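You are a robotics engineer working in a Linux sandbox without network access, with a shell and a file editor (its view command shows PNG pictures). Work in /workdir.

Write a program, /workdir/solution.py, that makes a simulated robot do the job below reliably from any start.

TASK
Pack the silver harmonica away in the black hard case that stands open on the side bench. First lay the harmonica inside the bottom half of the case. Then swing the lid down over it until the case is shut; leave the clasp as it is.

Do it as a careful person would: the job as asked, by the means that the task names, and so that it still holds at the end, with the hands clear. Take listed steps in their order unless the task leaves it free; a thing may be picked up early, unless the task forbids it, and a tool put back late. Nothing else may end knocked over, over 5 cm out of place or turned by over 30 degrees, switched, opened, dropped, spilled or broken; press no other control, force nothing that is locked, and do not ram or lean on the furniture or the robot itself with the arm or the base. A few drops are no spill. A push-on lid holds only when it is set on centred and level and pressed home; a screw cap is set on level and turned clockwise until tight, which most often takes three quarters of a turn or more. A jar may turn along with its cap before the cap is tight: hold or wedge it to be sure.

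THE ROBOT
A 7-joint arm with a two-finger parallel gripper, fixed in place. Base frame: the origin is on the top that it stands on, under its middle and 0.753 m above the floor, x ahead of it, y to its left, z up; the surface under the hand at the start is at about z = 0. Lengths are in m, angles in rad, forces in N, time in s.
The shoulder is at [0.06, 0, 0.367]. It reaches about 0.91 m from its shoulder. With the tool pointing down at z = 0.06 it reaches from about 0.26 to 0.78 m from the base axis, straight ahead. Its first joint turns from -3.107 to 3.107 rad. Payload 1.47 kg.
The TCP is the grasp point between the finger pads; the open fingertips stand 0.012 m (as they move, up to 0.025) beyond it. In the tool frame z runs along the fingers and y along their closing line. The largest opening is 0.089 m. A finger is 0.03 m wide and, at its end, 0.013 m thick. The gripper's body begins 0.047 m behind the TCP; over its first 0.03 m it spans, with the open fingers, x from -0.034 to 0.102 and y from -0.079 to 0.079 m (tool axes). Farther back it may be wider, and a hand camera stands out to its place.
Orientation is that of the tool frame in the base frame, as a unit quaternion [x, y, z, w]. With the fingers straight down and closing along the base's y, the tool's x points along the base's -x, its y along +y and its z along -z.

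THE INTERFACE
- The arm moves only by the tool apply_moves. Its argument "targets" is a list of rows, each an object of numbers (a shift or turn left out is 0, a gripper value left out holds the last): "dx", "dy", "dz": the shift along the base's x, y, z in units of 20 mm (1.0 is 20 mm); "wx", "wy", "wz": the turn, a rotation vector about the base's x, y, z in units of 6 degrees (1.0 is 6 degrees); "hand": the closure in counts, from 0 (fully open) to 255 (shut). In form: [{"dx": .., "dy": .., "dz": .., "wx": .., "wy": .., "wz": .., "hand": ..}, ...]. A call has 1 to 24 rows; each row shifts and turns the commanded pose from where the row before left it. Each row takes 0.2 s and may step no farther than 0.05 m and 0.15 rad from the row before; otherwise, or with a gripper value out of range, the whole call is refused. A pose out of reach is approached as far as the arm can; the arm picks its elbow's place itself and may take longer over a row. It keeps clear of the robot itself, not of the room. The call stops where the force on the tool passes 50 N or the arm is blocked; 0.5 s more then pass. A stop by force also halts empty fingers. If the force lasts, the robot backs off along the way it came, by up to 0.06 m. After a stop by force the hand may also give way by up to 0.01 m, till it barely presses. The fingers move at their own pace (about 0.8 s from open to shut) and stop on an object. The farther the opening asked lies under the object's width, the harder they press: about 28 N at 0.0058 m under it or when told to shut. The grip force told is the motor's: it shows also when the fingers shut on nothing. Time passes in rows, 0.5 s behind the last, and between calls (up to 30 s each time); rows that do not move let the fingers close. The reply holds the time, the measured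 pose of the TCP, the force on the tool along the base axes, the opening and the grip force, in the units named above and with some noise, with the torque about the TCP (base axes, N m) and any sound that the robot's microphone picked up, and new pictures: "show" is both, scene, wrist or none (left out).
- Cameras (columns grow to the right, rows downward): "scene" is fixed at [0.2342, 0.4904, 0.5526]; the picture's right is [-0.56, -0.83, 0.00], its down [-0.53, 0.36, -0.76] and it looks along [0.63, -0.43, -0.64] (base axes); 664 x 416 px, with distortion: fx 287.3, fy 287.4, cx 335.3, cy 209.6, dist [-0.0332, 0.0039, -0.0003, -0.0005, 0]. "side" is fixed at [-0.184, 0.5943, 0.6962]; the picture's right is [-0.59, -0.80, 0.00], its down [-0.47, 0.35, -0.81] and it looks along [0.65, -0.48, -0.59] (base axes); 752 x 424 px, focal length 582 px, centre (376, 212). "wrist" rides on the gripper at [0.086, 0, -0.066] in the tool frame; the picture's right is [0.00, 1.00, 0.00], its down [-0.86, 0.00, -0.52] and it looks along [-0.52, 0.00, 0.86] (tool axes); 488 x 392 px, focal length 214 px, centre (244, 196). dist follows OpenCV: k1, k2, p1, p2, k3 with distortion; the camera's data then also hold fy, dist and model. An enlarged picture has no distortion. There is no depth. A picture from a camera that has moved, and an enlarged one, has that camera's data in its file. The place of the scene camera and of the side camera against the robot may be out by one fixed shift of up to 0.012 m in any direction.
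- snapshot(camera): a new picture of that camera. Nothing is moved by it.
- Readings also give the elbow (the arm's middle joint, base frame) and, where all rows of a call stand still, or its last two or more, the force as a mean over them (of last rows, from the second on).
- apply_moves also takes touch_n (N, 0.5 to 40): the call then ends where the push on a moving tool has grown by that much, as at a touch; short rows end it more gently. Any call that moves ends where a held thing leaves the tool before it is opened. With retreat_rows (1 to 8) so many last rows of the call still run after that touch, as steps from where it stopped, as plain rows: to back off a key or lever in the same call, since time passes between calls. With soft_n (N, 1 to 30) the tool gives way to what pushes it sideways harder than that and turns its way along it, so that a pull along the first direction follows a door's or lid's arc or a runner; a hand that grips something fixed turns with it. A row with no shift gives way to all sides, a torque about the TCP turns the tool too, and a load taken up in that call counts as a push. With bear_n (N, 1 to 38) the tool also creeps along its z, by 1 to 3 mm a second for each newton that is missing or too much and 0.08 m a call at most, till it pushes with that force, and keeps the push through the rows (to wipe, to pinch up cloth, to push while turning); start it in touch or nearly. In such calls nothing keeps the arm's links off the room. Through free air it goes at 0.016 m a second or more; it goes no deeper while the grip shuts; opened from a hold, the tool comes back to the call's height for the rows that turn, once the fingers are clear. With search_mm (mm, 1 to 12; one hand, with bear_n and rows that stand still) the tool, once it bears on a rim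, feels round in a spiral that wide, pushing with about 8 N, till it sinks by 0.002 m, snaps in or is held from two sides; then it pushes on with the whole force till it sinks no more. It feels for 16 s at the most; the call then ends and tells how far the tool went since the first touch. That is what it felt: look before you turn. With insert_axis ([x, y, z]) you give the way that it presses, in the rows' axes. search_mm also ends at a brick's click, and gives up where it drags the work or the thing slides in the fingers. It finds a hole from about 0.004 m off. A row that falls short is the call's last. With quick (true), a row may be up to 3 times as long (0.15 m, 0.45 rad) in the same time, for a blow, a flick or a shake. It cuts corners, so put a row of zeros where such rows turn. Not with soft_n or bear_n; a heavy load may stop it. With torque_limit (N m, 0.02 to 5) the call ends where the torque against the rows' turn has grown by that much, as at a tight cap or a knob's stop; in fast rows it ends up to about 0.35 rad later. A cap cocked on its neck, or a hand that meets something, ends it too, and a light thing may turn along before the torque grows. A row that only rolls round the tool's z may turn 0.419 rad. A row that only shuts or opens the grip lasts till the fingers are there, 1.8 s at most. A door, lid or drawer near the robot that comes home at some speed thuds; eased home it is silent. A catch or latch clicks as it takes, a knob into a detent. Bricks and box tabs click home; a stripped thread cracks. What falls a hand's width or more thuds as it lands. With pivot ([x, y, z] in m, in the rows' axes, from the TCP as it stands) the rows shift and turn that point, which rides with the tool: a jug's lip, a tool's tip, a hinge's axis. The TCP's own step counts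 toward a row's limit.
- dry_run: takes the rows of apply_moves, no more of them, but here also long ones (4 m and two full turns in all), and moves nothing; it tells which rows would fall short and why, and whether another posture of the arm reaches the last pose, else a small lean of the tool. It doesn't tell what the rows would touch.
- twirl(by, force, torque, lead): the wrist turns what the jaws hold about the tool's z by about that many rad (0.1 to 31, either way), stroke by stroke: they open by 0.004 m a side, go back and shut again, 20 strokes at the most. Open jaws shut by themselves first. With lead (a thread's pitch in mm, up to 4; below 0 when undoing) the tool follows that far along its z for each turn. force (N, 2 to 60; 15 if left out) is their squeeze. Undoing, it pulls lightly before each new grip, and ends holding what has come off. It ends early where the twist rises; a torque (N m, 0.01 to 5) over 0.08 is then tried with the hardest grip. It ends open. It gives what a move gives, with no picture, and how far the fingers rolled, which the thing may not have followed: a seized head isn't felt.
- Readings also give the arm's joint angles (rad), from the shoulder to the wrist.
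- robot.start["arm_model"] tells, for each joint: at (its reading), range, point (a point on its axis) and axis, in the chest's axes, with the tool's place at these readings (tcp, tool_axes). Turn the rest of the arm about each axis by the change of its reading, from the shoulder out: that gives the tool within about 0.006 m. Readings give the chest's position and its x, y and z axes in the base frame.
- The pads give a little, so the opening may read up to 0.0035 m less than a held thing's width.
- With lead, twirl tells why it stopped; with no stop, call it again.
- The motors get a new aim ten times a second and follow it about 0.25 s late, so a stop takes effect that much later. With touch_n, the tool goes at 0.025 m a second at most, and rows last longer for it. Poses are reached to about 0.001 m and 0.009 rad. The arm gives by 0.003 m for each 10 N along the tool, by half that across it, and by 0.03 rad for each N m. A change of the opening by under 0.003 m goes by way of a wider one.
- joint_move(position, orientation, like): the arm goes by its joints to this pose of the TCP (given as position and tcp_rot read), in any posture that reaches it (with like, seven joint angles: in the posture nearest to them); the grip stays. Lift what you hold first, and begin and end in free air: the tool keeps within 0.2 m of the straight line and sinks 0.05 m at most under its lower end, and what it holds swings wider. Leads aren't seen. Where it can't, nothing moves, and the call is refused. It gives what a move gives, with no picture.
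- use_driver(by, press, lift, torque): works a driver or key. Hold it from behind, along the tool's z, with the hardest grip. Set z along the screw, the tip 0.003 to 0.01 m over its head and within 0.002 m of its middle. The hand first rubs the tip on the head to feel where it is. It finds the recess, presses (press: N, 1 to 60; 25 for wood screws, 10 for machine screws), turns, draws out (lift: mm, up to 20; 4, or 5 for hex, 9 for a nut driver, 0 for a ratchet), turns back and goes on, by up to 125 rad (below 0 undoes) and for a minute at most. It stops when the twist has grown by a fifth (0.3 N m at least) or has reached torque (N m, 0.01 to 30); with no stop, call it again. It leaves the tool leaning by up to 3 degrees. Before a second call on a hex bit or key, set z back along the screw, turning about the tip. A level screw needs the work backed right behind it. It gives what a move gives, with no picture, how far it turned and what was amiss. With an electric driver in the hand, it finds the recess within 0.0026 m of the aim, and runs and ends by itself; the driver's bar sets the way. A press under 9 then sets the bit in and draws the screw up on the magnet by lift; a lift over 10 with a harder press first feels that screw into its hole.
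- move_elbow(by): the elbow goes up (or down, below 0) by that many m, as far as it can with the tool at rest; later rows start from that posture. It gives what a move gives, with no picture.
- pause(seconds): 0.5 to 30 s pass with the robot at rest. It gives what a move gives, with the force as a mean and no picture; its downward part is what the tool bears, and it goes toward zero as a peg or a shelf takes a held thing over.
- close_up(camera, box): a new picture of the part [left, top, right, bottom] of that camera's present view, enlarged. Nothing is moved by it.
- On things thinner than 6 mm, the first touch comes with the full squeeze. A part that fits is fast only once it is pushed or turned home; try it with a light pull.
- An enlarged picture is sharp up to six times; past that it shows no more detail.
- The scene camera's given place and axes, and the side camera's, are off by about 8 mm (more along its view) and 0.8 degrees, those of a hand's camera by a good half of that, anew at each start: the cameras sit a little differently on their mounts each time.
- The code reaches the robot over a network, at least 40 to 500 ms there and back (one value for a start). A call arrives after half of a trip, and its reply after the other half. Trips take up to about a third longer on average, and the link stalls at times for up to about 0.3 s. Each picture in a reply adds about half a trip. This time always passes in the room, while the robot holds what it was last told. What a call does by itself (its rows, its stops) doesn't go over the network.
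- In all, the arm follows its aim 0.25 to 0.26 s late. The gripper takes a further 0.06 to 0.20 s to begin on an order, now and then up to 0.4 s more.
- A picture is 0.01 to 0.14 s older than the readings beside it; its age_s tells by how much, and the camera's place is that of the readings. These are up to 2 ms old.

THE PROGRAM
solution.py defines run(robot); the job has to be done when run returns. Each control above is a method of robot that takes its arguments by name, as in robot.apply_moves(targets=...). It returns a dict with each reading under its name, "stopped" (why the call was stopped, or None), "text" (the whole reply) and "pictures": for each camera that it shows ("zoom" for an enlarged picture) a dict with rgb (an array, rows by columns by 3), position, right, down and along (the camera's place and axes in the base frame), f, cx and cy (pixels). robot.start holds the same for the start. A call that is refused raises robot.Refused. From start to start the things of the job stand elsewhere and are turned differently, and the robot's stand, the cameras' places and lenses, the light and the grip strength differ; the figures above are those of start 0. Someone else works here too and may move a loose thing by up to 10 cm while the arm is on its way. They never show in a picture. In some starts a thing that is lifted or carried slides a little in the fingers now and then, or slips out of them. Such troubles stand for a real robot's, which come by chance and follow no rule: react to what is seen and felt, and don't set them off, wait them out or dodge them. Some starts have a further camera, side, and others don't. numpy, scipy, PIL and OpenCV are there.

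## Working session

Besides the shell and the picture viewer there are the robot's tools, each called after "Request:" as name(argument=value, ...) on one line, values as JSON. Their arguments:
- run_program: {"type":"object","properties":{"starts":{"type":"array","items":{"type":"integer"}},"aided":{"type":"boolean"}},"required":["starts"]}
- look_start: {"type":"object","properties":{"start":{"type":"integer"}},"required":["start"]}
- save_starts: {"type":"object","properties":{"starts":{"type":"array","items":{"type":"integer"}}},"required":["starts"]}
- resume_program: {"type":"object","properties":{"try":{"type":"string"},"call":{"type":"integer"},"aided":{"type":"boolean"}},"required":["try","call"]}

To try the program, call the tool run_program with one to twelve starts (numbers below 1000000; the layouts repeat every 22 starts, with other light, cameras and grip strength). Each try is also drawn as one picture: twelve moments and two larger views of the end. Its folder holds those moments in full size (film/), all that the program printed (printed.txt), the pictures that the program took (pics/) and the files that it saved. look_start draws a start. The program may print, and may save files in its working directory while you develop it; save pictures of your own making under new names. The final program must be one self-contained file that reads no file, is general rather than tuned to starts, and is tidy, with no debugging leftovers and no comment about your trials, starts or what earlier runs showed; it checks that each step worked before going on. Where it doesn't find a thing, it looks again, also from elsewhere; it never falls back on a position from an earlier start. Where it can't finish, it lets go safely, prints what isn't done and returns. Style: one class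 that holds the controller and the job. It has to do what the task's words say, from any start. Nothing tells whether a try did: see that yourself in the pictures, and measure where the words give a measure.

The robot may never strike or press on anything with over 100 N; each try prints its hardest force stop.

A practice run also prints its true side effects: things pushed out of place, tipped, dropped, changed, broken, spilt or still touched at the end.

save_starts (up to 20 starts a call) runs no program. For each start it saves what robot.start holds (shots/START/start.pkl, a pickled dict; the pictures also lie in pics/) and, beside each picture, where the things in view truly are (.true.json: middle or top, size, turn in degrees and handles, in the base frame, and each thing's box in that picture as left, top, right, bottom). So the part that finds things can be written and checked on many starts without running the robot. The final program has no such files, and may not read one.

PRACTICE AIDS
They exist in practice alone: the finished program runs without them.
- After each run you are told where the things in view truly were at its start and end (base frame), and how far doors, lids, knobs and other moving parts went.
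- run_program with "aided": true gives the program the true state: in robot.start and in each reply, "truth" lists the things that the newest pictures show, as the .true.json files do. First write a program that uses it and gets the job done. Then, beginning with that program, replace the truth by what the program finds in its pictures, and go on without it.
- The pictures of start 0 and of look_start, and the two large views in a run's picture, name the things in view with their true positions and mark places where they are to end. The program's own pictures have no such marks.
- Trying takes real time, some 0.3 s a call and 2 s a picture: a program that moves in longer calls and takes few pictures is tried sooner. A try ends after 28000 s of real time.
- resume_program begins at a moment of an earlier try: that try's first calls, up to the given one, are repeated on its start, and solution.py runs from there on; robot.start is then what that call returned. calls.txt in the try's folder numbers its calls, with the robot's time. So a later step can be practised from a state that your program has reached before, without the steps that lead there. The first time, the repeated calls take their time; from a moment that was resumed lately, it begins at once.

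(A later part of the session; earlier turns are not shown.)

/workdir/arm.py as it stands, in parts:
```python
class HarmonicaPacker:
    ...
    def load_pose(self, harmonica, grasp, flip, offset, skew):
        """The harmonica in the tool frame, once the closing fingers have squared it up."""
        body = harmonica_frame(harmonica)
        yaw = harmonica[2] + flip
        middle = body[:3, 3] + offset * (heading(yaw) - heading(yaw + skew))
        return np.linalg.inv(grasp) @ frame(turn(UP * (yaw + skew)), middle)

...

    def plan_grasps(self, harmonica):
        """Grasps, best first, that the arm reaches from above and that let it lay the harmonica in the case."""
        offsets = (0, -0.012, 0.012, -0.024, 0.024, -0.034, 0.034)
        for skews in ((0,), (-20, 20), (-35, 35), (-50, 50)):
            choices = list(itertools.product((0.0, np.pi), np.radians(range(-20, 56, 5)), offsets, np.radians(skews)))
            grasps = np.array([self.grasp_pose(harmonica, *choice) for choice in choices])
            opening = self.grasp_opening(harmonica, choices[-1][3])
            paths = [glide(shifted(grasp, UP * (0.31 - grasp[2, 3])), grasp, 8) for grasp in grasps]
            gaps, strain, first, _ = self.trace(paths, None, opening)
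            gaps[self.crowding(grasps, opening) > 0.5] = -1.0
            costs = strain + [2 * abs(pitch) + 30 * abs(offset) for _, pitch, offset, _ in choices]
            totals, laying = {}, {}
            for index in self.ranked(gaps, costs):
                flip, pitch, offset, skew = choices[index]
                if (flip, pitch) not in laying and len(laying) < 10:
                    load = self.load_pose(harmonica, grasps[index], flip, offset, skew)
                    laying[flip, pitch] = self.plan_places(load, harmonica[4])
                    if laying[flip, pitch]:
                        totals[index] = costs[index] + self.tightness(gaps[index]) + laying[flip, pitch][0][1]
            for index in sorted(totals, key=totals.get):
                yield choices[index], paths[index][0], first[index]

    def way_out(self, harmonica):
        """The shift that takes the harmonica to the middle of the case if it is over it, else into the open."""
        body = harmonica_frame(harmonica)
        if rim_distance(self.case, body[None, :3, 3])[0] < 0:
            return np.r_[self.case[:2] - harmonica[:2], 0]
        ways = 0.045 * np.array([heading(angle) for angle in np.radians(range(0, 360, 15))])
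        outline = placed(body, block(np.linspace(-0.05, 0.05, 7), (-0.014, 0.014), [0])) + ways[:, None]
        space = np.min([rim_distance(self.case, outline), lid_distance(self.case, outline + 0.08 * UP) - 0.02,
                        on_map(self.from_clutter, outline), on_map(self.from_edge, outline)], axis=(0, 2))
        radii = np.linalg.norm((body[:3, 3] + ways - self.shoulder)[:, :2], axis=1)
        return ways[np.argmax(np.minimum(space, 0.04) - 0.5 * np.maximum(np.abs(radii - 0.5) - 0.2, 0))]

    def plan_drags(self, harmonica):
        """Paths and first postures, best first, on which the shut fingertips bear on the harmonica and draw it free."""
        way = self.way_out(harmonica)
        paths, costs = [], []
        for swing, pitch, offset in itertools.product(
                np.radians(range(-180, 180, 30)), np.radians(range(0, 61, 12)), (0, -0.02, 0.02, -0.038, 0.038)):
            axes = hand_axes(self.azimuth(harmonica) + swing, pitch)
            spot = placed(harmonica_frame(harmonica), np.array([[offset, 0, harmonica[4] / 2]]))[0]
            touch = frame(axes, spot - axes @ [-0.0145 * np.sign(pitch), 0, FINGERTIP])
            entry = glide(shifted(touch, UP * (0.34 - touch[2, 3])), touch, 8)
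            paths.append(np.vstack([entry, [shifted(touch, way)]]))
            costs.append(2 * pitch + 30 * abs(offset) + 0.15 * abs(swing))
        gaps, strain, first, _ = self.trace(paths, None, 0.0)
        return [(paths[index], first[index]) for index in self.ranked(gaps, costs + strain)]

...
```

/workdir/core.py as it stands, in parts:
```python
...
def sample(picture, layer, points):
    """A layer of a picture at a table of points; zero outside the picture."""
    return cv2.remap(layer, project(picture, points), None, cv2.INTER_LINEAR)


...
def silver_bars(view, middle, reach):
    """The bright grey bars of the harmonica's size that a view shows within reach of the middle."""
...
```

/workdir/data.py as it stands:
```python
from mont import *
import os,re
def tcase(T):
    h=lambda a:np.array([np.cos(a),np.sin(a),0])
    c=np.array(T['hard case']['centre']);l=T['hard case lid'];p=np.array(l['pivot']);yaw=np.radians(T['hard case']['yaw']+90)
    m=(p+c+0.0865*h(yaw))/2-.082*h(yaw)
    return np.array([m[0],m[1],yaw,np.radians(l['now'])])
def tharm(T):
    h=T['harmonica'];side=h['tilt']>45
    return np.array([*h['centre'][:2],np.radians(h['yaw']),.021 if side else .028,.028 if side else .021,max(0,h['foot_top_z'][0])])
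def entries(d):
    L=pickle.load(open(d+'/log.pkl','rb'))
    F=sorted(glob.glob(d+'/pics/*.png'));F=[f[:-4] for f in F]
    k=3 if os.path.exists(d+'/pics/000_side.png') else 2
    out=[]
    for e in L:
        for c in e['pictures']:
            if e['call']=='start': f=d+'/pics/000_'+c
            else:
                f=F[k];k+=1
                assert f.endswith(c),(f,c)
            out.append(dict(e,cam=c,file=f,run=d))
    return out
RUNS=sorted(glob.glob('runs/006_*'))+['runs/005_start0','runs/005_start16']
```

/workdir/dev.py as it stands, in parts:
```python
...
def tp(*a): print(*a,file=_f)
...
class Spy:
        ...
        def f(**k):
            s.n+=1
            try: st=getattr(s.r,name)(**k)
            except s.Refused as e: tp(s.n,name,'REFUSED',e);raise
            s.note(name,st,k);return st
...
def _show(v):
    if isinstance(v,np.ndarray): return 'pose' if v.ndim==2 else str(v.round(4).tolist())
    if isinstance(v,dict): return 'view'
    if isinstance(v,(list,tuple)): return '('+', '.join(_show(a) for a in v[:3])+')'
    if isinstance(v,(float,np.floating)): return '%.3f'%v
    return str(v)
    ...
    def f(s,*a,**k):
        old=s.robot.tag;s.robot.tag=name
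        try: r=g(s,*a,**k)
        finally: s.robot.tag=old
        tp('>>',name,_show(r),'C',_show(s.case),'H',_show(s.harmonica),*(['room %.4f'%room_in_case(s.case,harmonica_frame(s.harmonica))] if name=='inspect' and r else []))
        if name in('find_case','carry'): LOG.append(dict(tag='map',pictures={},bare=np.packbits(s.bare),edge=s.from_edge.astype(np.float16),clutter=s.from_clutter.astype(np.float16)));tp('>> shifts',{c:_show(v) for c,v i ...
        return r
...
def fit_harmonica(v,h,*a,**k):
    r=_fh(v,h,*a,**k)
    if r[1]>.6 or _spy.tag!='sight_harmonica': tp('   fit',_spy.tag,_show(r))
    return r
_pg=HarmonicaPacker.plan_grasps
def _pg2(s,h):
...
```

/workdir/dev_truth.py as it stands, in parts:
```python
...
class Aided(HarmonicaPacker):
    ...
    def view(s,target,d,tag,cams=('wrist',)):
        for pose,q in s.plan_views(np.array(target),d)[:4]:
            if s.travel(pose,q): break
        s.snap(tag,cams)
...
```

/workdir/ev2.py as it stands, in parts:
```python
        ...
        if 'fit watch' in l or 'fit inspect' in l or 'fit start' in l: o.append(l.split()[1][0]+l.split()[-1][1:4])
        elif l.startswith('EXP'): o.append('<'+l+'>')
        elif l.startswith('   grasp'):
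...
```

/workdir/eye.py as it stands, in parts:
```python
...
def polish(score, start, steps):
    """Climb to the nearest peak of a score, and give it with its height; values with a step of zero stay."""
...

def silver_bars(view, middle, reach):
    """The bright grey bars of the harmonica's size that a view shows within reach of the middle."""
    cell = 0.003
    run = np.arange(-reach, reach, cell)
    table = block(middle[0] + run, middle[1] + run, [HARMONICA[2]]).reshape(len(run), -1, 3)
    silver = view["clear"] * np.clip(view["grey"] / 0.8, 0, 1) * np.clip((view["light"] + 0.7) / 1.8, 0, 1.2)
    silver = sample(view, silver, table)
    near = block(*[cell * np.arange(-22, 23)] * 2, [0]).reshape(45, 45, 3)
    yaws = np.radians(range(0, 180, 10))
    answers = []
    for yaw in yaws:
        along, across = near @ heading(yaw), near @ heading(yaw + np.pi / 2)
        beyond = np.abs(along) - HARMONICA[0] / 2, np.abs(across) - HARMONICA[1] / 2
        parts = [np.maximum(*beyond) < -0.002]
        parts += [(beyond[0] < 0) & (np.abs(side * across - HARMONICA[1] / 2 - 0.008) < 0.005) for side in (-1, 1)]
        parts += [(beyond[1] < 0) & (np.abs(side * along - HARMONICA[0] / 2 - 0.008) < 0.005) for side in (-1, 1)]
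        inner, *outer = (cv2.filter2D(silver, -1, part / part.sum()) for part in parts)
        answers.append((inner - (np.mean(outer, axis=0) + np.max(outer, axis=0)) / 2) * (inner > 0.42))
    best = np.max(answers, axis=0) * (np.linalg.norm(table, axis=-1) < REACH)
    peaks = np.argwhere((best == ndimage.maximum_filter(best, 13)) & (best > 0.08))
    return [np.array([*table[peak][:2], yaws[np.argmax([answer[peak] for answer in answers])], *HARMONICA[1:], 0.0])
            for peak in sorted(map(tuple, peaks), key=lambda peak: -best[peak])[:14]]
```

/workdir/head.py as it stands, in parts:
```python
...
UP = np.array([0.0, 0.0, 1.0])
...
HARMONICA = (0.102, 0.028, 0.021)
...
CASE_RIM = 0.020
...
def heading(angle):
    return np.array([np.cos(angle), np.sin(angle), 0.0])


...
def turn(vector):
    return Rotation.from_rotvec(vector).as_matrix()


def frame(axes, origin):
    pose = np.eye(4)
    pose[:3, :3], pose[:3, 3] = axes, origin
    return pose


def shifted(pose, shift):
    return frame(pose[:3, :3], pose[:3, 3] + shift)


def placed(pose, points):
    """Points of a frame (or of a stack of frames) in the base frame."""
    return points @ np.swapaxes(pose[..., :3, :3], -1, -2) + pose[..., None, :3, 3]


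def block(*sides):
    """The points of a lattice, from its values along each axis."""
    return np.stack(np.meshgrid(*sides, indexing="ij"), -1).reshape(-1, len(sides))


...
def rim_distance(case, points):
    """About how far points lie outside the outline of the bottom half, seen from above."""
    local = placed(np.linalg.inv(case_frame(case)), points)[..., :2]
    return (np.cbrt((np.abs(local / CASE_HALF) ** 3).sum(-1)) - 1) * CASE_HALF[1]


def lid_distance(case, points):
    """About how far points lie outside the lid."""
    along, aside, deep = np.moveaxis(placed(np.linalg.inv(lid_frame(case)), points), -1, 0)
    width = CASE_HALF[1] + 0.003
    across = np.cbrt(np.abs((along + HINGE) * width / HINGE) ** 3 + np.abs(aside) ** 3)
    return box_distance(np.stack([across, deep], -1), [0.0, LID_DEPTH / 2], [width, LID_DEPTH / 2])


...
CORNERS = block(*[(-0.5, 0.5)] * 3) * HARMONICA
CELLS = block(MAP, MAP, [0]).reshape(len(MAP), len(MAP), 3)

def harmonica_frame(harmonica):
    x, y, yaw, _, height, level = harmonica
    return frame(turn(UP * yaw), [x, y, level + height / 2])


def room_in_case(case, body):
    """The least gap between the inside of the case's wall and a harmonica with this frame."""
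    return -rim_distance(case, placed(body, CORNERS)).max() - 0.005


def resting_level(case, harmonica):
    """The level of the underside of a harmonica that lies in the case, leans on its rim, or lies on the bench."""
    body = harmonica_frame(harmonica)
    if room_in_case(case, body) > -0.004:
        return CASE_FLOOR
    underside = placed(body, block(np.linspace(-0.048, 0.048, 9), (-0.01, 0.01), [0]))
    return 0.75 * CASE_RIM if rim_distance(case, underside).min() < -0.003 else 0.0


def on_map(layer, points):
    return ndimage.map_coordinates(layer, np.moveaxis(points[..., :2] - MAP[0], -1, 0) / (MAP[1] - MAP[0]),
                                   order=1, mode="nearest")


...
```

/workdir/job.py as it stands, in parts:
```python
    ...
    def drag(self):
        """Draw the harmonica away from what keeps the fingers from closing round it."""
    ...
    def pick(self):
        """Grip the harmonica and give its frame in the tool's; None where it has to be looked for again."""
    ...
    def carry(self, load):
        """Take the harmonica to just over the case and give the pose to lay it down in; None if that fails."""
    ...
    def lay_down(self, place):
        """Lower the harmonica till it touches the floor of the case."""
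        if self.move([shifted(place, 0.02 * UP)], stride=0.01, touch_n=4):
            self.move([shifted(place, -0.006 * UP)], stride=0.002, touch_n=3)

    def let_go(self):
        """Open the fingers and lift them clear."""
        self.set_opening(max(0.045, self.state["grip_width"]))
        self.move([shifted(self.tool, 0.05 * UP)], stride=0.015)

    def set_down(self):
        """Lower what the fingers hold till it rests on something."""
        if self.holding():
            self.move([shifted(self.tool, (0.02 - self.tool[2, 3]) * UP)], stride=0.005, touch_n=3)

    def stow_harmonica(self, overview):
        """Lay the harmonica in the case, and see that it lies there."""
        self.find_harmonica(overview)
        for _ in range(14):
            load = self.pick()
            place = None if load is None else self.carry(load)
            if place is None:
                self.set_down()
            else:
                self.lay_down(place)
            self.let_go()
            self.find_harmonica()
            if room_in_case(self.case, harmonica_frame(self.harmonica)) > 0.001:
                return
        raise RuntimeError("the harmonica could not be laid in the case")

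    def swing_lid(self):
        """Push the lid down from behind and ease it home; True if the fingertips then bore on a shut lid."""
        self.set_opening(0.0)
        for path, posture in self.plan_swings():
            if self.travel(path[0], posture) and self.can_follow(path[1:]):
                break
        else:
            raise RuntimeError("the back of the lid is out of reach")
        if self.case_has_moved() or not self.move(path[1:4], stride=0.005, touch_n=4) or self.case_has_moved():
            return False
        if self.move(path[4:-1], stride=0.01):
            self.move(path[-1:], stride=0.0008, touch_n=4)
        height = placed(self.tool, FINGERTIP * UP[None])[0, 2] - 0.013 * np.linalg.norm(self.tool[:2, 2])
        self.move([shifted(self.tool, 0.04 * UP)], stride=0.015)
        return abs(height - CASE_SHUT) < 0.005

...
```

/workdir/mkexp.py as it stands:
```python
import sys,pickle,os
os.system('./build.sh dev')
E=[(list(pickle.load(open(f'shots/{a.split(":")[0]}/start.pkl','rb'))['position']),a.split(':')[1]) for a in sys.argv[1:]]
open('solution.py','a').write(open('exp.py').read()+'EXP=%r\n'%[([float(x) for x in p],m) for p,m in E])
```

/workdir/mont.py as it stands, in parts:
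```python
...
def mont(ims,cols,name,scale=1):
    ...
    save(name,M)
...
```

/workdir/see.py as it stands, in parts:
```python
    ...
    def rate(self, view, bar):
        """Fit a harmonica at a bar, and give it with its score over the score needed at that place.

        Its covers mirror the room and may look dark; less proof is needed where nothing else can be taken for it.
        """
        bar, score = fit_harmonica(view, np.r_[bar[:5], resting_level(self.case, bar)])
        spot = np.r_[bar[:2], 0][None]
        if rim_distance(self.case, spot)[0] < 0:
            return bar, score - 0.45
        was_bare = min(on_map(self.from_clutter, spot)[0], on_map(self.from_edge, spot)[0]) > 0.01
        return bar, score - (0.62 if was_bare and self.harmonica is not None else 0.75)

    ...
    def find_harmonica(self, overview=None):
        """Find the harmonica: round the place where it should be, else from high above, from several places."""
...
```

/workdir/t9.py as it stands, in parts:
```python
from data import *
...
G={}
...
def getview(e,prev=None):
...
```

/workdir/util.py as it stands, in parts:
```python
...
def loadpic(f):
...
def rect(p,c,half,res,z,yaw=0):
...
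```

```bash
cd /workdir && grep -v "^[0-9]* *pic\|agree\|follow_case\|sight_harm\|>> watch_harm\|inspect [aj]" runs/010_start4/trace.txt | awk '/left the tool/{n++} n>=2' | cut -c1-170 | head -52; python3 maps.py runs/010_start4 runs/009_start4
```

```text
54 carry apply t104 [0.2751, 0.19, 0.084] F [0.1, 0.2, -0.2] w 0.0003 [1.3, 0.1, -0.5, 2.9, 0.3, 0.2, 0.9] stopped in row 12: the held thing left the tool; the commanded 
>> carry None C [0.2724, 0.1893, 2.2036, 1.5649] H [0.276, 0.1907, 1.7971, 0.028, 0.021, 0.0]
>> shifts {'scene': '[0.0132, 0.0021, -0.0051]', 'wrist': '[0.0005, 0.0014, 0.0033]', 'side': '[-0.0042, 0.0056, 0.0031]'}
55 start apply t106 [0.2752, 0.1901, 0.0839] F [-0.3, -0.2, 0.2] w 0.0447 [1.3, 0.1, -0.5, 2.9, 0.3, 0.2, 0.9]
56 start apply t108 [0.2753, 0.1903, 0.1351] F [-0.1, -0.5, 0.3] w 0.0447 [1.3, -0.2, -0.7, 2.9, -0.3, 0.4, 1.3]
   TRUE H [0.369, 0.245, 0.011] 130.0 0 C [0.278, 0.188, 0.01] 37.0
   TRUE H [0.369, 0.245, 0.011] 130.0 0 C [0.278, 0.188, 0.01] 37.0
   fit inspect ([0.3651, 0.2459, 2.2837, 0.028, 0.021, 0.0], 0.740)
>> inspect True C [0.2713, 0.1921, 2.2081, 1.5655] H [0.3651, 0.2459, 2.2837, 0.028, 0.021, 0.0] room -0.0609
   grasp [0.0, 0.698, -0.034, 0.0] crowd 0.48
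   TRUE H [0.369, 0.245, 0.011] 130.0 0 C [0.278, 0.188, 0.01] 37.0
   fit watch_harmonica ([0.37, 0.2443, 2.2401, 0.028, 0.021, 0.0], 0.603)
>> pick None C [0.2713, 0.1921, 2.2081, 1.5655] H [0.3651, 0.2459, 2.2837, 0.028, 0.021, 0.0]
71 start apply t137 [0.395, 0.2111, 0.1619] F [0.3, -0.9, -0.4] w 0.0517 [0.4, 0.3, -0.1, 2.3, 0.8, 1.1, -2.6]
72 start apply t138 [0.3945, 0.2113, 0.2115] F [-0.2, -0.4, -0.3] w 0.0517 [0.4, 0.2, -0.1, 2.3, 0.7, 1.2, -2.5]
   TRUE H [0.369, 0.245, 0.011] 130.0 0 C [0.278, 0.188, 0.01] 37.0
   fit inspect ([0.3667, 0.242, 2.2733, 0.028, 0.021, 0.0], 0.885)
>> inspect True C [0.2731, 0.1883, 2.2224, 1.5739] H [0.3667, 0.242, 2.2733, 0.028, 0.021, 0.0] room -0.0596
   grasp [3.142, 0.0, 0.034, 0.873] crowd 0.00
   TRUE H [0.369, 0.245, 0.011] 130.0 0 C [0.278, 0.188, 0.01] 37.0
   fit watch_harmonica ([0.3667, 0.2441, 2.2791, 0.028, 0.021, 0.0], 0.853)
   TRUE H [0.369, 0.245, 0.011] 130.0 0 C [0.278, 0.188, 0.01] 37.0
   fit watch_harmonica ([0.3682, 0.2433, 2.2696, 0.028, 0.021, 0.0], 0.721)
>> pick pose C [0.2731, 0.1883, 2.2224, 1.5739] H [0.3682, 0.2433, 2.2696, 0.028, 0.021, 0.0]
90 carry apply t180 [0.348, 0.2009, 0.0826] F [-0.9, 0.4, -0.7] w 0.0278 [0.6, 0.2, -0.0, 2.7, 0.0, 0.2, 0.7]
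   TRUE H [0.298, 0.206, 0.064] 174.0 2 C [0.249, 0.144, 0.01] 30.0
   TRUE H [0.298, 0.206, 0.064] 174.0 2 C [0.249, 0.144, 0.01] 30.0
   TRUE H [0.298, 0.206, 0.064] 174.0 2 C [0.249, 0.144, 0.01] 30.0
>> case_has_moved True C [0.2463, 0.1424, 2.0995, 1.5739] H [0.3144, 0.2042, 2.2696, 0.028, 0.021, 0.0]
95 carry apply t188 [0.3242, 0.1578, 0.0817] F [-0.3, 0.4, 0.5] w 0.0278 [0.6, 0.1, -0.0, 2.8, 0.0, 0.2, 0.7]
   TRUE H [0.275, 0.169, 0.063] 167.0 2 C [0.249, 0.144, 0.01] 30.0
   TRUE H [0.275, 0.169, 0.063] 167.0 2 C [0.249, 0.144, 0.01] 30.0
   TRUE H [0.275, 0.169, 0.063] 167.0 2 C [0.249, 0.144, 0.01] 30.0
>> case_has_moved False C [0.2463, 0.1424, 2.0995, 1.5739] H [0.2912, 0.1651, 2.2696, 0.028, 0.021, 0.0]
99 carry apply t192 [0.2798, 0.1329, 0.0827] F [0.6, 1.5, -0.6] w 0.0278 [0.6, 0.0, -0.1, 3.0, -0.0, 0.1, 0.8]
   TRUE H [0.231, 0.146, 0.064] 165.0 2 C [0.249, 0.144, 0.01] 30.0
   TRUE H [0.231, 0.146, 0.064] 165.0 2 C [0.249, 0.144, 0.01] 30.0
   TRUE H [0.231, 0.146, 0.064] 165.0 2 C [0.249, 0.144, 0.01] 30.0
>> case_has_moved False C [0.2463, 0.1424, 2.0995, 1.5739] H [0.2471, 0.1411, 2.2696, 0.028, 0.021, 0.0]
>> carry pose C [0.2463, 0.1424, 2.0995, 1.5739] H [0.2471, 0.1411, 2.2696, 0.028, 0.021, 0.0]
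>> shifts {'scene': '[0.0132, 0.0021, -0.0051]', 'wrist': '[0.0005, 0.0014, 0.0033]', 'side': '[-0.0042, 0.0056, 0.0031]'}
EXP tangent gap -0.009
103 lay_down apply t194 [0.2782, 0.1346, 0.0537] F [-0.5, 0.0, -0.4] w 0.0278 [0.6, 0.2, -0.0, 3.0, 0.0, -0.0, 0.8]
104 lay_down apply t197 [0.2783, 0.1346, 0.0363] F [-0.1, 0.2, 0.2] w 0.0278 [0.5, 0.3, 0.0, 2.9, -0.0, -0.1, 0.8] stopped in row 11: the force on the tool changed by as 
>> lay_down None C [0.2463, 0.1424, 2.0995, 1.5739] H [0.2471, 0.1411, 2.2696, 0.028, 0.021, 0.0]
105 start apply t199 [0.2783, 0.1346, 0.0363] F [0.1, 0.3, 0.4] w 0.0453 [0.5, 0.3, 0.0, 2.9, -0.0, -0.1, 0.8]
106 start apply t201 [0.2787, 0.1359, 0.0862] F [-0.5, 0.0, -0.3] w 0.0453 [0.5, 0.0, 0.0, 3.0, 0.0, 0.1, 0.8]
   TRUE H [0.23, 0.148, 0.017] 165.0 0 C [0.249, 0.144, 0.01] 30.0
   fit inspect ([0.2316, 0.1451, 2.8858, 0.028, 0.021, 0.0065], 0.817)
>> inspect True C [0.2436, 0.1455, 2.0858, 1.54] H [0.2316, 0.1451, 2.8858, 0.028, 0.021, 0.0065] room 0.0089
112 swing_lid apply t211 [0.2837, 0.1687, 0.3315] F [0.6, -0.4, 0.9] w 0.0 [0.7, -0.7, -0.0, 2.6, -0.0, 1.2, -0.0]
113 swing_lid joint t214 [0.1802, 0.2671, 0.2833] F [-0.8, -0.2, -0.5] w 0.0 [1.1, -0.4, 0.0, 2.5, 0.1, 1.2, -1.0]
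```

View /workdir/runs/010_start4/film.png

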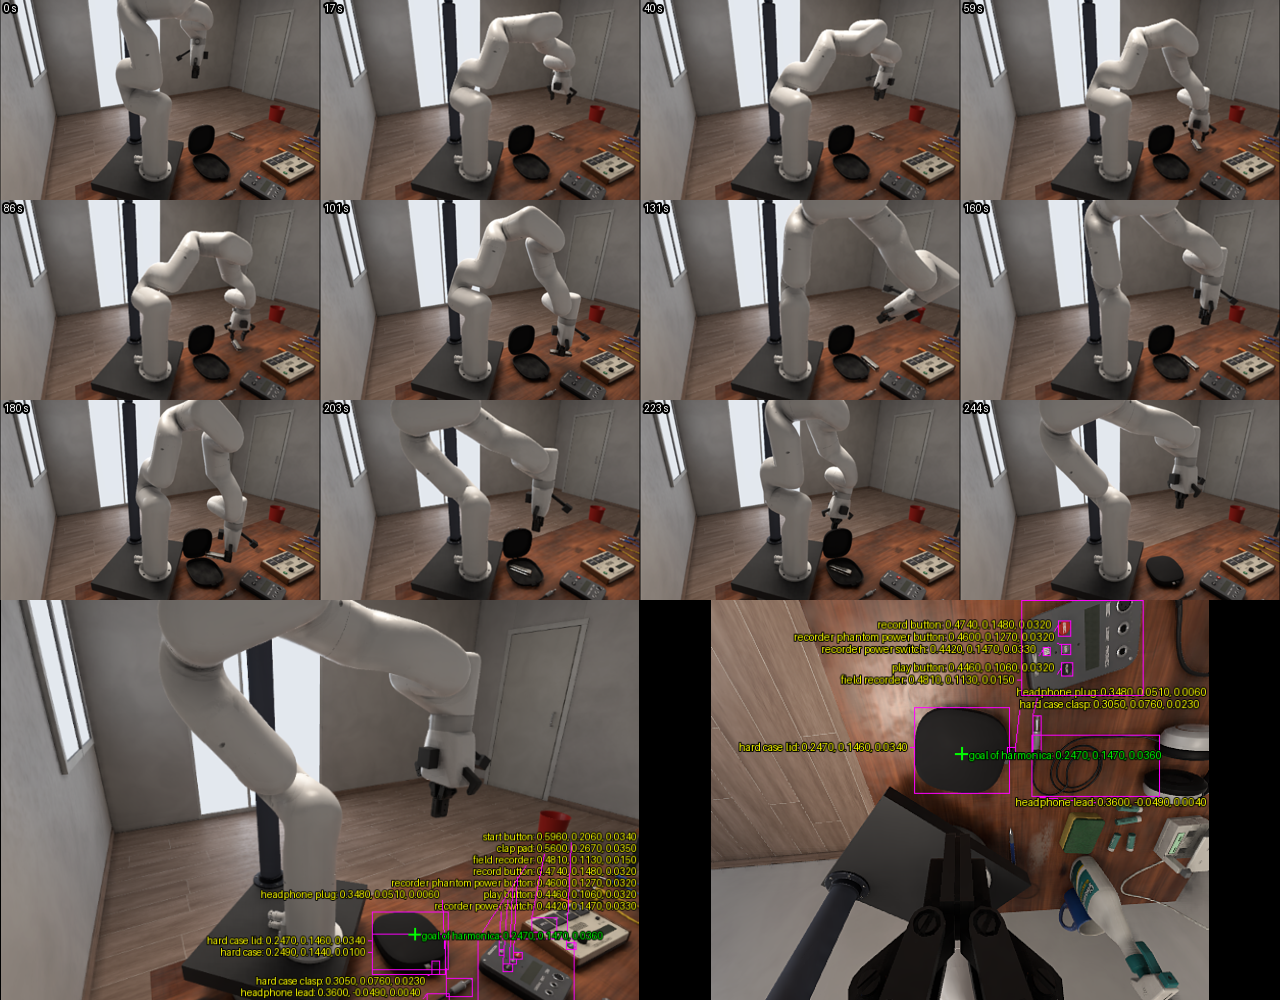

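```bash
cd /workdir && grep "^8[0-9] " runs/010_start4/trace.txt | cut -c1-150; grep -h "^   grasp" runs/009*/trace.txt runs/010*/trace.txt | sort | uniq -c | sort -rn | awk '{print $1,$3,$4,$5,$6}' | tr '\n' ';'; python3 - <<'EOF'
exec(open('/workdir/t9.py').read())
ims=[]
E=entries('runs/010_start4');k=[i for i,e in enumerate(E) if e['tag']=='watch_harmonica'][-1]
for e in E[k:k+4]:
    if e['cam']=='wrist': ims.append(lab(loadpic(e['file'])['rgb'],'4 '+e['file'][-10:]))
E=entries('runs/010_start10');k=[i for i,e in enumerate(E) if e['cam']=='zoom']
for i in k[1:4]: ims+=[lab(loadpic(E[j]['file'])['rgb'],'10 '+E[j]['file'][-10:]) for j in (i-1,i)]
mont(ims,4,'m1',.8)
EOF
```

```text
81 pick apply t163 [0.3901, 0.2153, 0.2754] F [0.7, -0.2, -0.6] w 0.0886 [0.5, -0.2, 0.1, 2.4, 0.0, 0.9, 0.6]
82 pick apply t164 [0.3871, 0.217, 0.1585] F [-0.3, 0.5, 0.1] w 0.0886 [0.5, 0.1, 0.1, 2.5, -0.0, 0.6, 0.6]
83   pic snapshot wrist
84 pick apply t166 [0.3885, 0.218, 0.0681] F [-0.3, 0.5, 0.2] w 0.0886 [0.6, 0.4, 0.0, 2.5, -0.0, 0.3, 0.6]
85   pic snapshot wrist
86 pick apply t168 [0.391, 0.2168, 0.058] F [0.0, -1.0, 0.5] w 0.0886 [0.6, 0.4, 0.0, 2.5, -0.0, 0.3, 0.6]
87 pick apply t170 [0.3895, 0.2171, 0.0267] F [-0.8, -0.5, 0.5] w 0.0886 [0.6, 0.5, 0.0, 2.5, -0.0, 0.2, 0.6]
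88 pick apply t173 [0.3898, 0.2175, 0.0271] F [1.2, 0.9, 1.0] w 0.0328 [0.6, 0.5, 0.0, 2.5, -0.0, 0.2, 0.6]
13 [3.142, 0.0, 0.012, 0.0];10 [0.0, 0.0, 0.0, 0.0];5 [3.142, -0.349, 0.0, 0.0];3 [0.0, 0.0, 0.012, 0.0];2 [3.142, 0.0, 0.034, 0.0];2 [3.142, 0.0, 0.0, 0.0];2 [3.142, -0.262, 0.0, 0.0];2 [0.0, 0.524, 0.0, 0.0];2 [0.0, 0.436, 0.0, 0.0];1 [3.142, 0.698, -0.024, 0.0];1 [3.142, 0.524, -0.034, 0.0];1 [3.142, 0.0, 0.034, 0.873];1 [3.142, 0.0, 0.034, 0.0];1 [3.142, 0.0, 0.024, 0.0];1 [3.142, 0.0, 0.024, 0.0];1 [3.142, 0.0, 0.024, 0.0];1 [0.0, 0.698, -0.034, 0.0];1 [0.0, 0.611, 0.0, 0.0];1 [0.0, 0.087, 0.024, 0.0];1 [0.0, 0.0, -0.012, 0.0];1 [0.0, -0.087, 0.0, 0.0];
```

View /workdir/pics/m1.png

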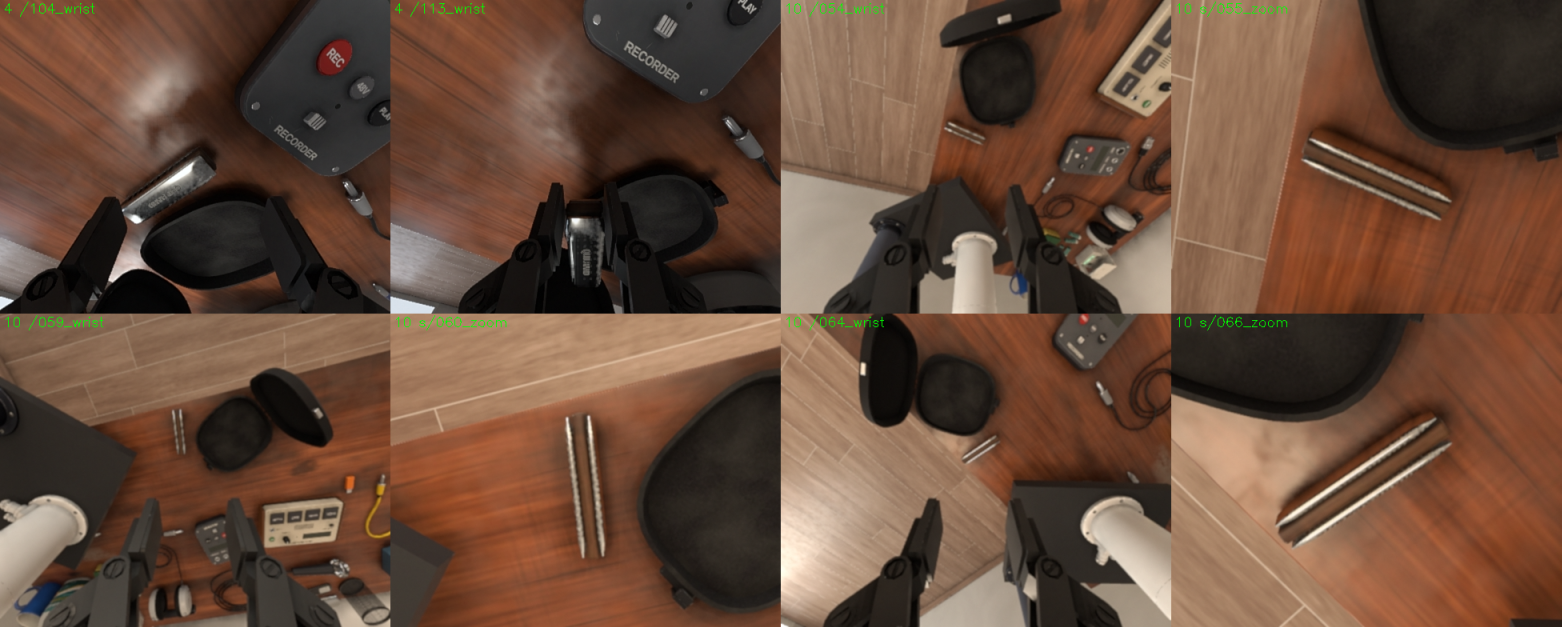

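```bash
cd /workdir && python3 - <<'EOF'
exec(open('/workdir/t9.py').read())
np.set_printoptions(precision=2,suppress=True,linewidth=220)
E=entries('runs/010_start10');k=[i for i,e in enumerate(E) if e['cam']=='zoom']
ims=[]
for i in k[1:4]:
    P,v=getview(E[i],E[i-1]);ims.append(rect(v,(.191,.289),.07,.0005,.027,np.radians(-54)))
    F=frame(turn(UP*np.radians(-54)),[.191,.289,.027])
    pts=placed(F,block(np.linspace(-.035,.035,15),np.arange(-.02,.0201,.002),[0])).reshape(15,-1,3)
    print(sample(v,v['light'],pts).mean(0));print(sample(v,v['grey'],pts).mean(0))
    P,w=getview(E[i-1]);print([b.round(3).tolist() for b in silver_bars(w,(.191,.289),.1)])
mont(ims,3,'m1')
EOF
```

```text
[ 0.01 -0.02 -0.08 -0.11  0.12  0.86  0.33 -0.42 -0.03  0.05  0.04 -0.27  0.67  0.72 -0.26 -0.23 -0.31 -0.48 -0.89 -0.81 -0.5 ]
[-0.18 -0.16 -0.18 -0.17  0.5   1.13  1.    0.3   0.17  0.18  0.26  0.36  1.12  1.08  0.05 -0.41 -0.41 -0.41 -0.5  -0.29 -0.11]
[[0.19, 0.282, 2.269, 0.028, 0.021, 0.0], [0.166, 0.369, 0.698, 0.028, 0.021, 0.0], [0.115, 0.321, 0.698, 0.028, 0.021, 0.0], [0.127, 0.381, 2.618, 0.028, 0.021, 0.0]]
[ 0.13  0.1   0.08  0.07  0.28  0.95  0.55 -0.2   0.14  0.25  0.16 -0.25  0.82  0.86 -0.06 -0.36 -0.22 -0.07  0.04  0.1   0.13]
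[-0.03 -0.    0.    0.02  0.54  1.07  0.94  0.16  0.19  0.21  0.22  0.34  1.07  0.99 -0.02 -0.12  0.08  0.12  0.13  0.12  0.12]
[[0.187, 0.288, 2.269, 0.028, 0.021, 0.0], [0.163, 0.366, 0.698, 0.028, 0.021, 0.0], [0.118, 0.321, 0.698, 0.028, 0.021, 0.0], [0.106, 0.36, 2.094, 0.028, 0.021, 0.0]]
[ 0.37  0.35  0.34  0.33  0.34  0.4   1.25  0.19 -0.12  0.17  0.25  0.13 -0.22  1.1   0.83 -0.11 -0.28 -0.52 -0.11  0.19  0.39]
[ 0.3   0.34  0.36  0.39  0.42  0.77  1.23  0.83  0.32  0.3   0.35  0.41  0.61  1.23  1.03 -0.2  -0.3   0.    0.36  0.5   0.56]
[[0.211, 0.366, 1.396, 0.028, 0.021, 0.0], [0.187, 0.288, 2.269, 0.028, 0.021, 0.0], [0.106, 0.318, 1.047, 0.028, 0.021, 0.0]]
```

View /workdir/pics/m1.png

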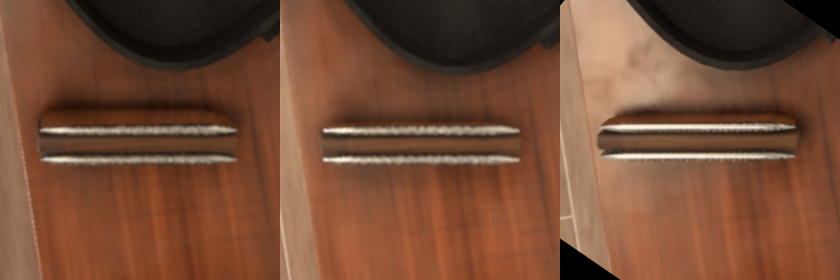

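```bash
cd /workdir && python3 - <<'EOF'
def sub(f,a,b):
    s=open(f).read();assert s.count(a)==1,(f,a,s.count(a));open(f,'w').write(s.replace(a,b))
sub('eye.py','''def silver_bars(''','''def rails_match(view, harmonica):
    """How well the covers show as two bright grey rails, as they do when it stands on its side, from 0 to 1."""
    top = shifted(harmonica_frame(harmonica), (harmonica[4] / 2 - 0.002) * UP)
    lanes = block(np.linspace(-0.058, 0.058, 30), (-0.013, -0.0072, 0, 0.0072, 0.013), [0]).reshape(30, 5, 3)
    grey, light = (sample(view, view[name], placed(top, lanes)) for name in ("grey", "light"))
    lighter = np.maximum(light[:, 1::2] - np.maximum(light[:, :-1:2], light[:, 2::2]), 0)
    rails = np.clip(grey[:, 1::2] / 0.6, 0, 1) * np.tanh(4 * lighter)
    return rails[3:-3].mean(0).min() * (1 - rails[[0, 1, -2, -1]].mean())


def fit_rails(view, harmonica):
    x, y, yaw, width, height, level = harmonica
    trials = [np.array([x - aside * np.sin(yaw), y + aside * np.cos(yaw), yaw + twist, height, width, level])
              for aside, twist in block(np.linspace(-0.01, 0.01, 11), np.linspace(-0.12, 0.12, 7))]
    start = max(trials, key=lambda trial: rails_match(view, trial))
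    return polish(lambda trial: rails_match(view, trial), start, (0.004, 0.004, 0.03, 0, 0, 0))


def silver_bars(''')
sub('see.py','''        bar, score = fit_harmonica(view, np.r_[bar[:5], resting_level(self.case, bar)])
        spot''','''        flat = np.r_[bar[:3], HARMONICA[1:], resting_level(self.case, bar)]
        handled = self.harmonica is not None
        bar, score = max((fit(view, flat) for fit in (fit_harmonica, fit_rails)[:1 + handled]), key=lambda fit: fit[1])
        spot''')
sub('see.py','if was_bare and self.harmonica is not None else','if handled and was_bare else')
sub('head.py','CELLS = block(','OUTLINE = block(np.linspace(-0.5, 0.5, 9), (-0.5, 0.5), [0]) * HARMONICA\nCELLS = block(')
sub('head.py','''    underside = placed(body, block(np.linspace(-0.048, 0.048, 9), (-0.01, 0.01), [0]))
    return 0.75 * CASE_RIM if rim_distance(case, underside).min() < -0.003 else 0.0
''','''    return 0.75 * CASE_RIM if rim_distance(case, placed(body, OUTLINE)).min() < -0.007 else 0.0


def on_its_side(harmonica):
    return harmonica[4] > harmonica[3]
''')
sub('arm.py','''    def plan_grasps(self, harmonica):''','''    def space(self, outline):
        """The least gap between an outline on the bench (or each of a stack) and the case or other things."""
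        return np.minimum(rim_distance(self.case, outline), on_map(self.from_clutter, outline)).min(-1)

    def plan_grasps(self, harmonica):''')
sub('arm.py','''                if (flip, pitch) not in laying and len(laying) < 10:
                    load = self.load_pose(harmonica, grasps[index], flip, offset, skew)
''','''                load = self.load_pose(harmonica, grasps[index], flip, offset, skew)
                if skew and self.space(placed(grasps[index] @ load, OUTLINE)) < 0.012:
                    continue
                if (flip, pitch) not in laying and len(laying) < 10:
''')
s=open('arm.py').read()
a=s.index('    def way_out');b=s.index('    def plan_drags')
s=s[:a]+'''    def way_out(self, harmonica):
        """The shift that takes the harmonica toward the middle of the case if it is over it, else into the open.

        One that stands on its side goes crosswise, which tips it over.
        """
        body = harmonica_frame(harmonica)
        angles = np.radians((90, 270) if on_its_side(harmonica) else range(0, 360, 15))
        ways = np.array([heading(harmonica[2] + angle) for angle in angles])
        inward = ways[:, :2] @ (self.case[:2] - harmonica[:2])
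        if rim_distance(self.case, body[None, :3, 3])[0] < 0:
            return max(inward.max(), 0.02) * ways[inward.argmax()]
        ways *= 0.025 if on_its_side(harmonica) else 0.045
        outline = placed(body, OUTLINE) + ways[:, None]
        space = np.min([self.space(outline), on_map(self.from_edge, outline).min(1),
                        lid_distance(self.case, outline + 0.08 * UP).min(1) - 0.02], axis=0)
        radii = np.linalg.norm((body[:3, 3] + ways - self.shoulder)[:, :2], axis=1)
        return ways[np.argmax(np.minimum(space, 0.04) - 0.5 * np.maximum(np.abs(radii - 0.5) - 0.2, 0))]

'''+s[b:]
open('arm.py','w').write(s)
sub('job.py','''        for _ in range(14):
            load = self.pick()
''','''        for attempt in range(16):
            load = self.drag() if on_its_side(self.harmonica) and attempt % 2 else self.pick()
''')
sub('dev.py','''_pg=HarmonicaPacker''','''_fr=fit_rails
def fit_rails(v,h):
    r=_fr(v,h)
    if r[1]>.4: tp('   rails',_spy.tag,_show(r))
    return r
_pg=HarmonicaPacker''')
sub('ev2.py',"        elif l.startswith('EXP')","        elif l.startswith('   rails'): o.append('R'+l.split()[1][0]+l.split()[-1][1:4])\n        elif l.startswith('EXP')")
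EOF
./build.sh dev; cat > t15.py <<'EOF'
exec(open('/workdir/t9.py').read())
for d in sorted(glob.glob('runs/010_*'))+sorted(glob.glob('runs/008_*')):
    E=entries(d);out=[]
    for i,e in enumerate(E):
        if e['harm'] is None or e['cam'] in('scene','side') or e['tag'] not in('inspect','start','watch_harmonica'): continue
        P,v=getview(e,[q for q in E[:i+1] if q['cam']=='wrist'][-1])
        c=v['position'] if e['cam']=='wrist' else e['harm']
        fits=[fit_rails(v,b) for b in silver_bars(v,c,.3)[:6]]
        if fits:
            h,s=max(fits,key=lambda f:f[1])
            if s>.3: out.append('%s%.2f@%.3f,%.3f'%(e['cam'][0],s,h[0],h[1]))
    print(d[5:],' '.join(out))
EOF
time python3 t15.py
```

```text
1168 solution.py
010_start10 w0.58@0.480,0.631 w0.44@0.475,0.631 w0.96@0.187,0.288 w0.97@0.188,0.289 w0.93@0.189,0.288 w0.94@0.183,0.292 w0.79@0.189,0.285
010_start18 w0.36@0.584,0.568 w0.31@0.216,0.280 z0.34@0.277,0.228
010_start19 w0.31@0.582,0.639 w0.39@0.478,0.050 w0.36@0.482,0.047
010_start20 w0.31@0.489,0.603 w0.39@0.491,0.600 w0.64@0.497,0.611 z0.69@0.496,0.611 w0.48@0.498,0.611 w0.43@0.498,0.608 w0.50@0.491,0.604 z0.67@0.490,0.604 w0.33@0.486,0.603 w0.38@0.487,0.602 w0.50@0.491,0.605 z0.65@0.489,0.606 w0.36@0.487,0.600 w0.40@0.486,0.600 w0.57@0.482,0.591 z0.63@0.481,0.591 w0.41@0.477,0.587 w0.39@0.480,0.585 w0.63@0.487,0.594 z0.66@0.488,0.592 w0.53@0.488,0.586 w0.39@0.485,0.589 w0.40@0.282,0.399 z0.39@0.283,0.396 w0.39@0.280,0.388 w0.38@0.278,0.376 w0.39@0.286,0.404 z0.47@0.287,0.408 w0.46@0.283,0.389 w0.35@0.281,0.372
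010_start3 w0.46@0.377,0.375 w0.38@0.373,0.378 z0.32@0.393,0.202 w0.43@0.372,0.217 z0.32@0.392,0.202 w0.34@0.359,0.227
010_start4 w0.35@0.436,0.527 w0.31@0.422,0.422 w0.40@0.512,0.087
010_start5 w0.32@0.537,0.626 w0.31@0.531,0.626 w0.39@0.588,0.161
010_start9 
008_start103 w0.33@0.589,0.563 w0.37@0.591,0.564
008_start104 w0.34@0.278,-0.299
008_start105 w0.44@0.893,-0.033 w0.33@0.893,-0.034
008_start106 w0.38@0.579,0.566 w0.33@0.581,0.564 z0.39@0.550,0.535 w0.44@0.548,0.533 z0.41@0.269,0.210
008_start107 w0.34@0.520,0.632
008_start108 z0.39@0.504,0.604 w0.31@0.502,0.606 z0.43@0.270,0.311 z0.36@0.261,0.313 z0.31@0.274,0.307 w0.41@0.864,0.299
008_start109 w0.36@0.512,0.544 w0.39@0.511,0.541 w0.35@0.587,0.165 z0.34@0.282,0.303
008_start110 w0.32@0.516,0.434 z0.34@0.355,0.255
008_start111 w0.65@0.529,0.543 w0.65@0.519,0.483 z0.62@0.520,0.483 w0.55@0.521,0.480 z0.49@0.189,0.345
008_start112 w0.52@0.557,0.381 w0.45@0.554,0.382
real	2m59.450s
user	2m58.137s
sys	0m0.398s
```

```bash
cd /workdir && python3 - <<'EOF'
def sub(f,a,b):
    s=open(f).read();assert s.count(a)==1,(f,a,s.count(a));open(f,'w').write(s.replace(a,b))
sub('see.py','''        handled = self.harmonica is not None
        bar, score = max((fit(view, flat) for fit in (fit_harmonica, fit_rails)[:1 + handled]), key=lambda fit: fit[1])
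''','''        handled = self.harmonica is not None
        fits = [fit_harmonica(view, flat)] + ([fit_rails(view, flat)] if handled else [])
        bar, score = max(fits, key=lambda fit: fit[1] - 0.15 * on_its_side(fit[0]))
''')
s=open('job.py').read()
a=s.index('    def stow_harmonica');b=s.index('    def swing_lid')
s=s[:a]+'''    def transfer(self):
        """Make one attempt to take the harmonica into the case; it ends with the fingers open and clear."""
        load = self.pick()
        place = None if load is None else self.carry(load)
        if place is None:
            self.set_down()
        else:
            self.lay_down(place)
        self.let_go()

    def stow_harmonica(self, overview):
        """Lay the harmonica flat in the case, and see that it lies there."""
        self.find_harmonica(overview)
        tippings = 2
        for _ in range(20):
            if on_its_side(self.harmonica) and tippings:
                tippings -= 1
                self.drag()
            elif room_in_case(self.case, harmonica_frame(self.harmonica)) > 0.001:
                return
            else:
                self.transfer()
            self.find_harmonica()
        raise RuntimeError("the harmonica could not be laid in the case")

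'''+s[b:]
open('job.py','w').write(s)
EOF
python3 mkexp.py 10:tangentout
```

```text
1178 solution.py
```

Request:
run_program(starts=[10,4], aided=true)

```text
start 10: the program ran to its end; ended at 111 s after 57 calls; force stops 0; side effects: none; picture: runs/011_start10/film.png
truly, at the start (base frame, m): harmonica middle [0.481, 0.634, 0.011], turned -155.0 degrees; hard case middle [0.3, 0.343, 0.01], turned -15.0 degrees; hard case lid middle [0.326, 0.441, 0.103], turned to 90.0 degrees (shut 0.0, open 110.0); hard case clasp middle [0.293, 0.255, 0.023], slid to 0.016 (shut 0.0, open 0.016)
truly, at the end (base frame, m): harmonica middle [0.159, 0.204, 0.014], turned -62.0 degrees; hard case middle [0.3, 0.343, 0.01], turned -15.0 degrees; hard case lid middle [0.326, 0.441, 0.103], turned to 90.0 degrees (shut 0.0, open 110.0); hard case clasp middle [0.293, 0.255, 0.023], slid to 0.016 (shut 0.0, open 0.016); recorder power switch middle [0.407, 0.111, 0.033], slid to 0.0 (shut 0.0, open 0.011); record button middle [0.439, 0.113, 0.032], slid to -0.0 (shut 0.0, open 0.002); recorder phantom power button middle [0.425, 0.092, 0.032], slid to -0.0 (shut 0.0, open 0.002); play button middle [0.411, 0.071, 0.032], slid to -0.0 (shut 0.0, open 0.002); clap pad middle [0.525, 0.232, 0.035], slid to -0.0 (shut 0.0, open 0.002); headphone plug middle [0.313, 0.016, 0.006], turned 45.0 degrees; field recorder middle [0.445, 0.078, 0.015], turned -124.0 degrees; hat pad middle [0.56, 0.261, 0.035], slid to -0.0 (shut 0.0, open 0.002)
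truly, parts that move: hard case lid turns from 0 (shut) to 110 (open) degrees: 90 at the start, 90 to 90 on the way, 90 at the end; hard case clasp slides from 0 (shut) to 16 (open) mm: 16 at the start, 16 to 16 on the way, 16 at the end; recorder power switch slides from 0 (shut) to 11 (open) mm: 0 at the start, 0 to 0 on the way, 0 at the end; record button slides from 0 (shut) to 2 (open) mm: -0 at the start, -0 to -0 on the way, -0 at the end; recorder phantom power button slides from 0 (shut) to 2 (open) mm: -0 at the start, -0 to -0 on the way, -0 at the end; clap pad slides from 0 (shut) to 2 (open) mm: -0 at the start, -0 to -0 on the way, -0 at the end; play button slides from 0 (shut) to 2 (open) mm: -0 at the start, -0 to -0 on the way, -0 at the end; hat pad slides from 0 (shut) to 2 (open) mm: -0 at the start, -0 to -0 on the way, -0 at the end
Not done: the harmonica is not in the case, and the lid is not shut (the harmonica is out of reach).

start 4: the program ran to its end; ended at 116 s after 67 calls; force stops 0; side effects: none; picture: runs/011_start4/film.png
truly, at the start (base frame, m): harmonica middle [0.437, 0.526, 0.011], turned -35.0 degrees; hard case middle [0.278, 0.188, 0.01], turned 37.0 degrees; hard case lid middle [0.217, 0.268, 0.103], turned to 90.0 degrees (shut 0.0, open 110.0)
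truly, at the end (base frame, m): harmonica middle [0.271, 0.189, 0.017], turned 172.0 degrees; hard case middle [0.278, 0.188, 0.01], turned 37.0 degrees; hard case lid middle [0.276, 0.19, 0.034], turned to -0.0 degrees (shut 0.0, open 110.0); hard case clasp middle [0.343, 0.129, 0.023], slid to 0.016 (shut 0.0, open 0.016); recorder power switch middle [0.442, 0.147, 0.033], slid to 0.0 (shut 0.0, open 0.011); recorder phantom power button middle [0.46, 0.127, 0.032], slid to -0.0 (shut 0.0, open 0.002); play button middle [0.446, 0.106, 0.032], slid to -0.0 (shut 0.0, open 0.002); record button middle [0.474, 0.148, 0.032], slid to -0.0 (shut 0.0, open 0.002); headphone plug middle [0.348, 0.051, 0.006], turned 45.0 degrees; field recorder middle [0.481, 0.113, 0.015], turned -124.0 degrees; clap pad middle [0.56, 0.267, 0.035], slid to -0.0 (shut 0.0, open 0.002); start button middle [0.596, 0.206, 0.034], slid to -0.0 (shut 0.0, open 0.002); hat pad middle [0.596, 0.296, 0.035], slid to -0.0 (shut 0.0, open 0.002); headphone lead middle [0.36, -0.049, 0.004]; tempo knob middle [0.626, 0.228, 0.039], turned to 135.0 degrees (shut 0.0, open 270.0)
truly, parts that move: hard case lid turns from 0 (shut) to 110 (open) degrees: 90 at the start, -0 to 90 on the way, -0 at the end; hard case clasp slides from 0 (shut) to 16 (open) mm: 16 at the start, 16 to 16 on the way, 16 at the end; recorder power switch slides from 0 (shut) to 11 (open) mm: 0 at the start, 0 to 0 on the way, 0 at the end; recorder phantom power button slides from 0 (shut) to 2 (open) mm: -0 at the start, -0 to -0 on the way, -0 at the end; play button slides from 0 (shut) to 2 (open) mm: -0 at the start, -0 to -0 on the way, -0 at the end; record button slides from 0 (shut) to 2 (open) mm: -0 at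 the start, -0 to -0 on the way, -0 at the end; clap pad slides from 0 (shut) to 2 (open) mm: -0 at the start, -0 to -0 on the way, -0 at the end; start button slides from 0 (shut) to 2 (open) mm: -0 at the start, -0 to -0 on the way, -0 at the end
The harmonica is in the case, and the lid is shut.
```

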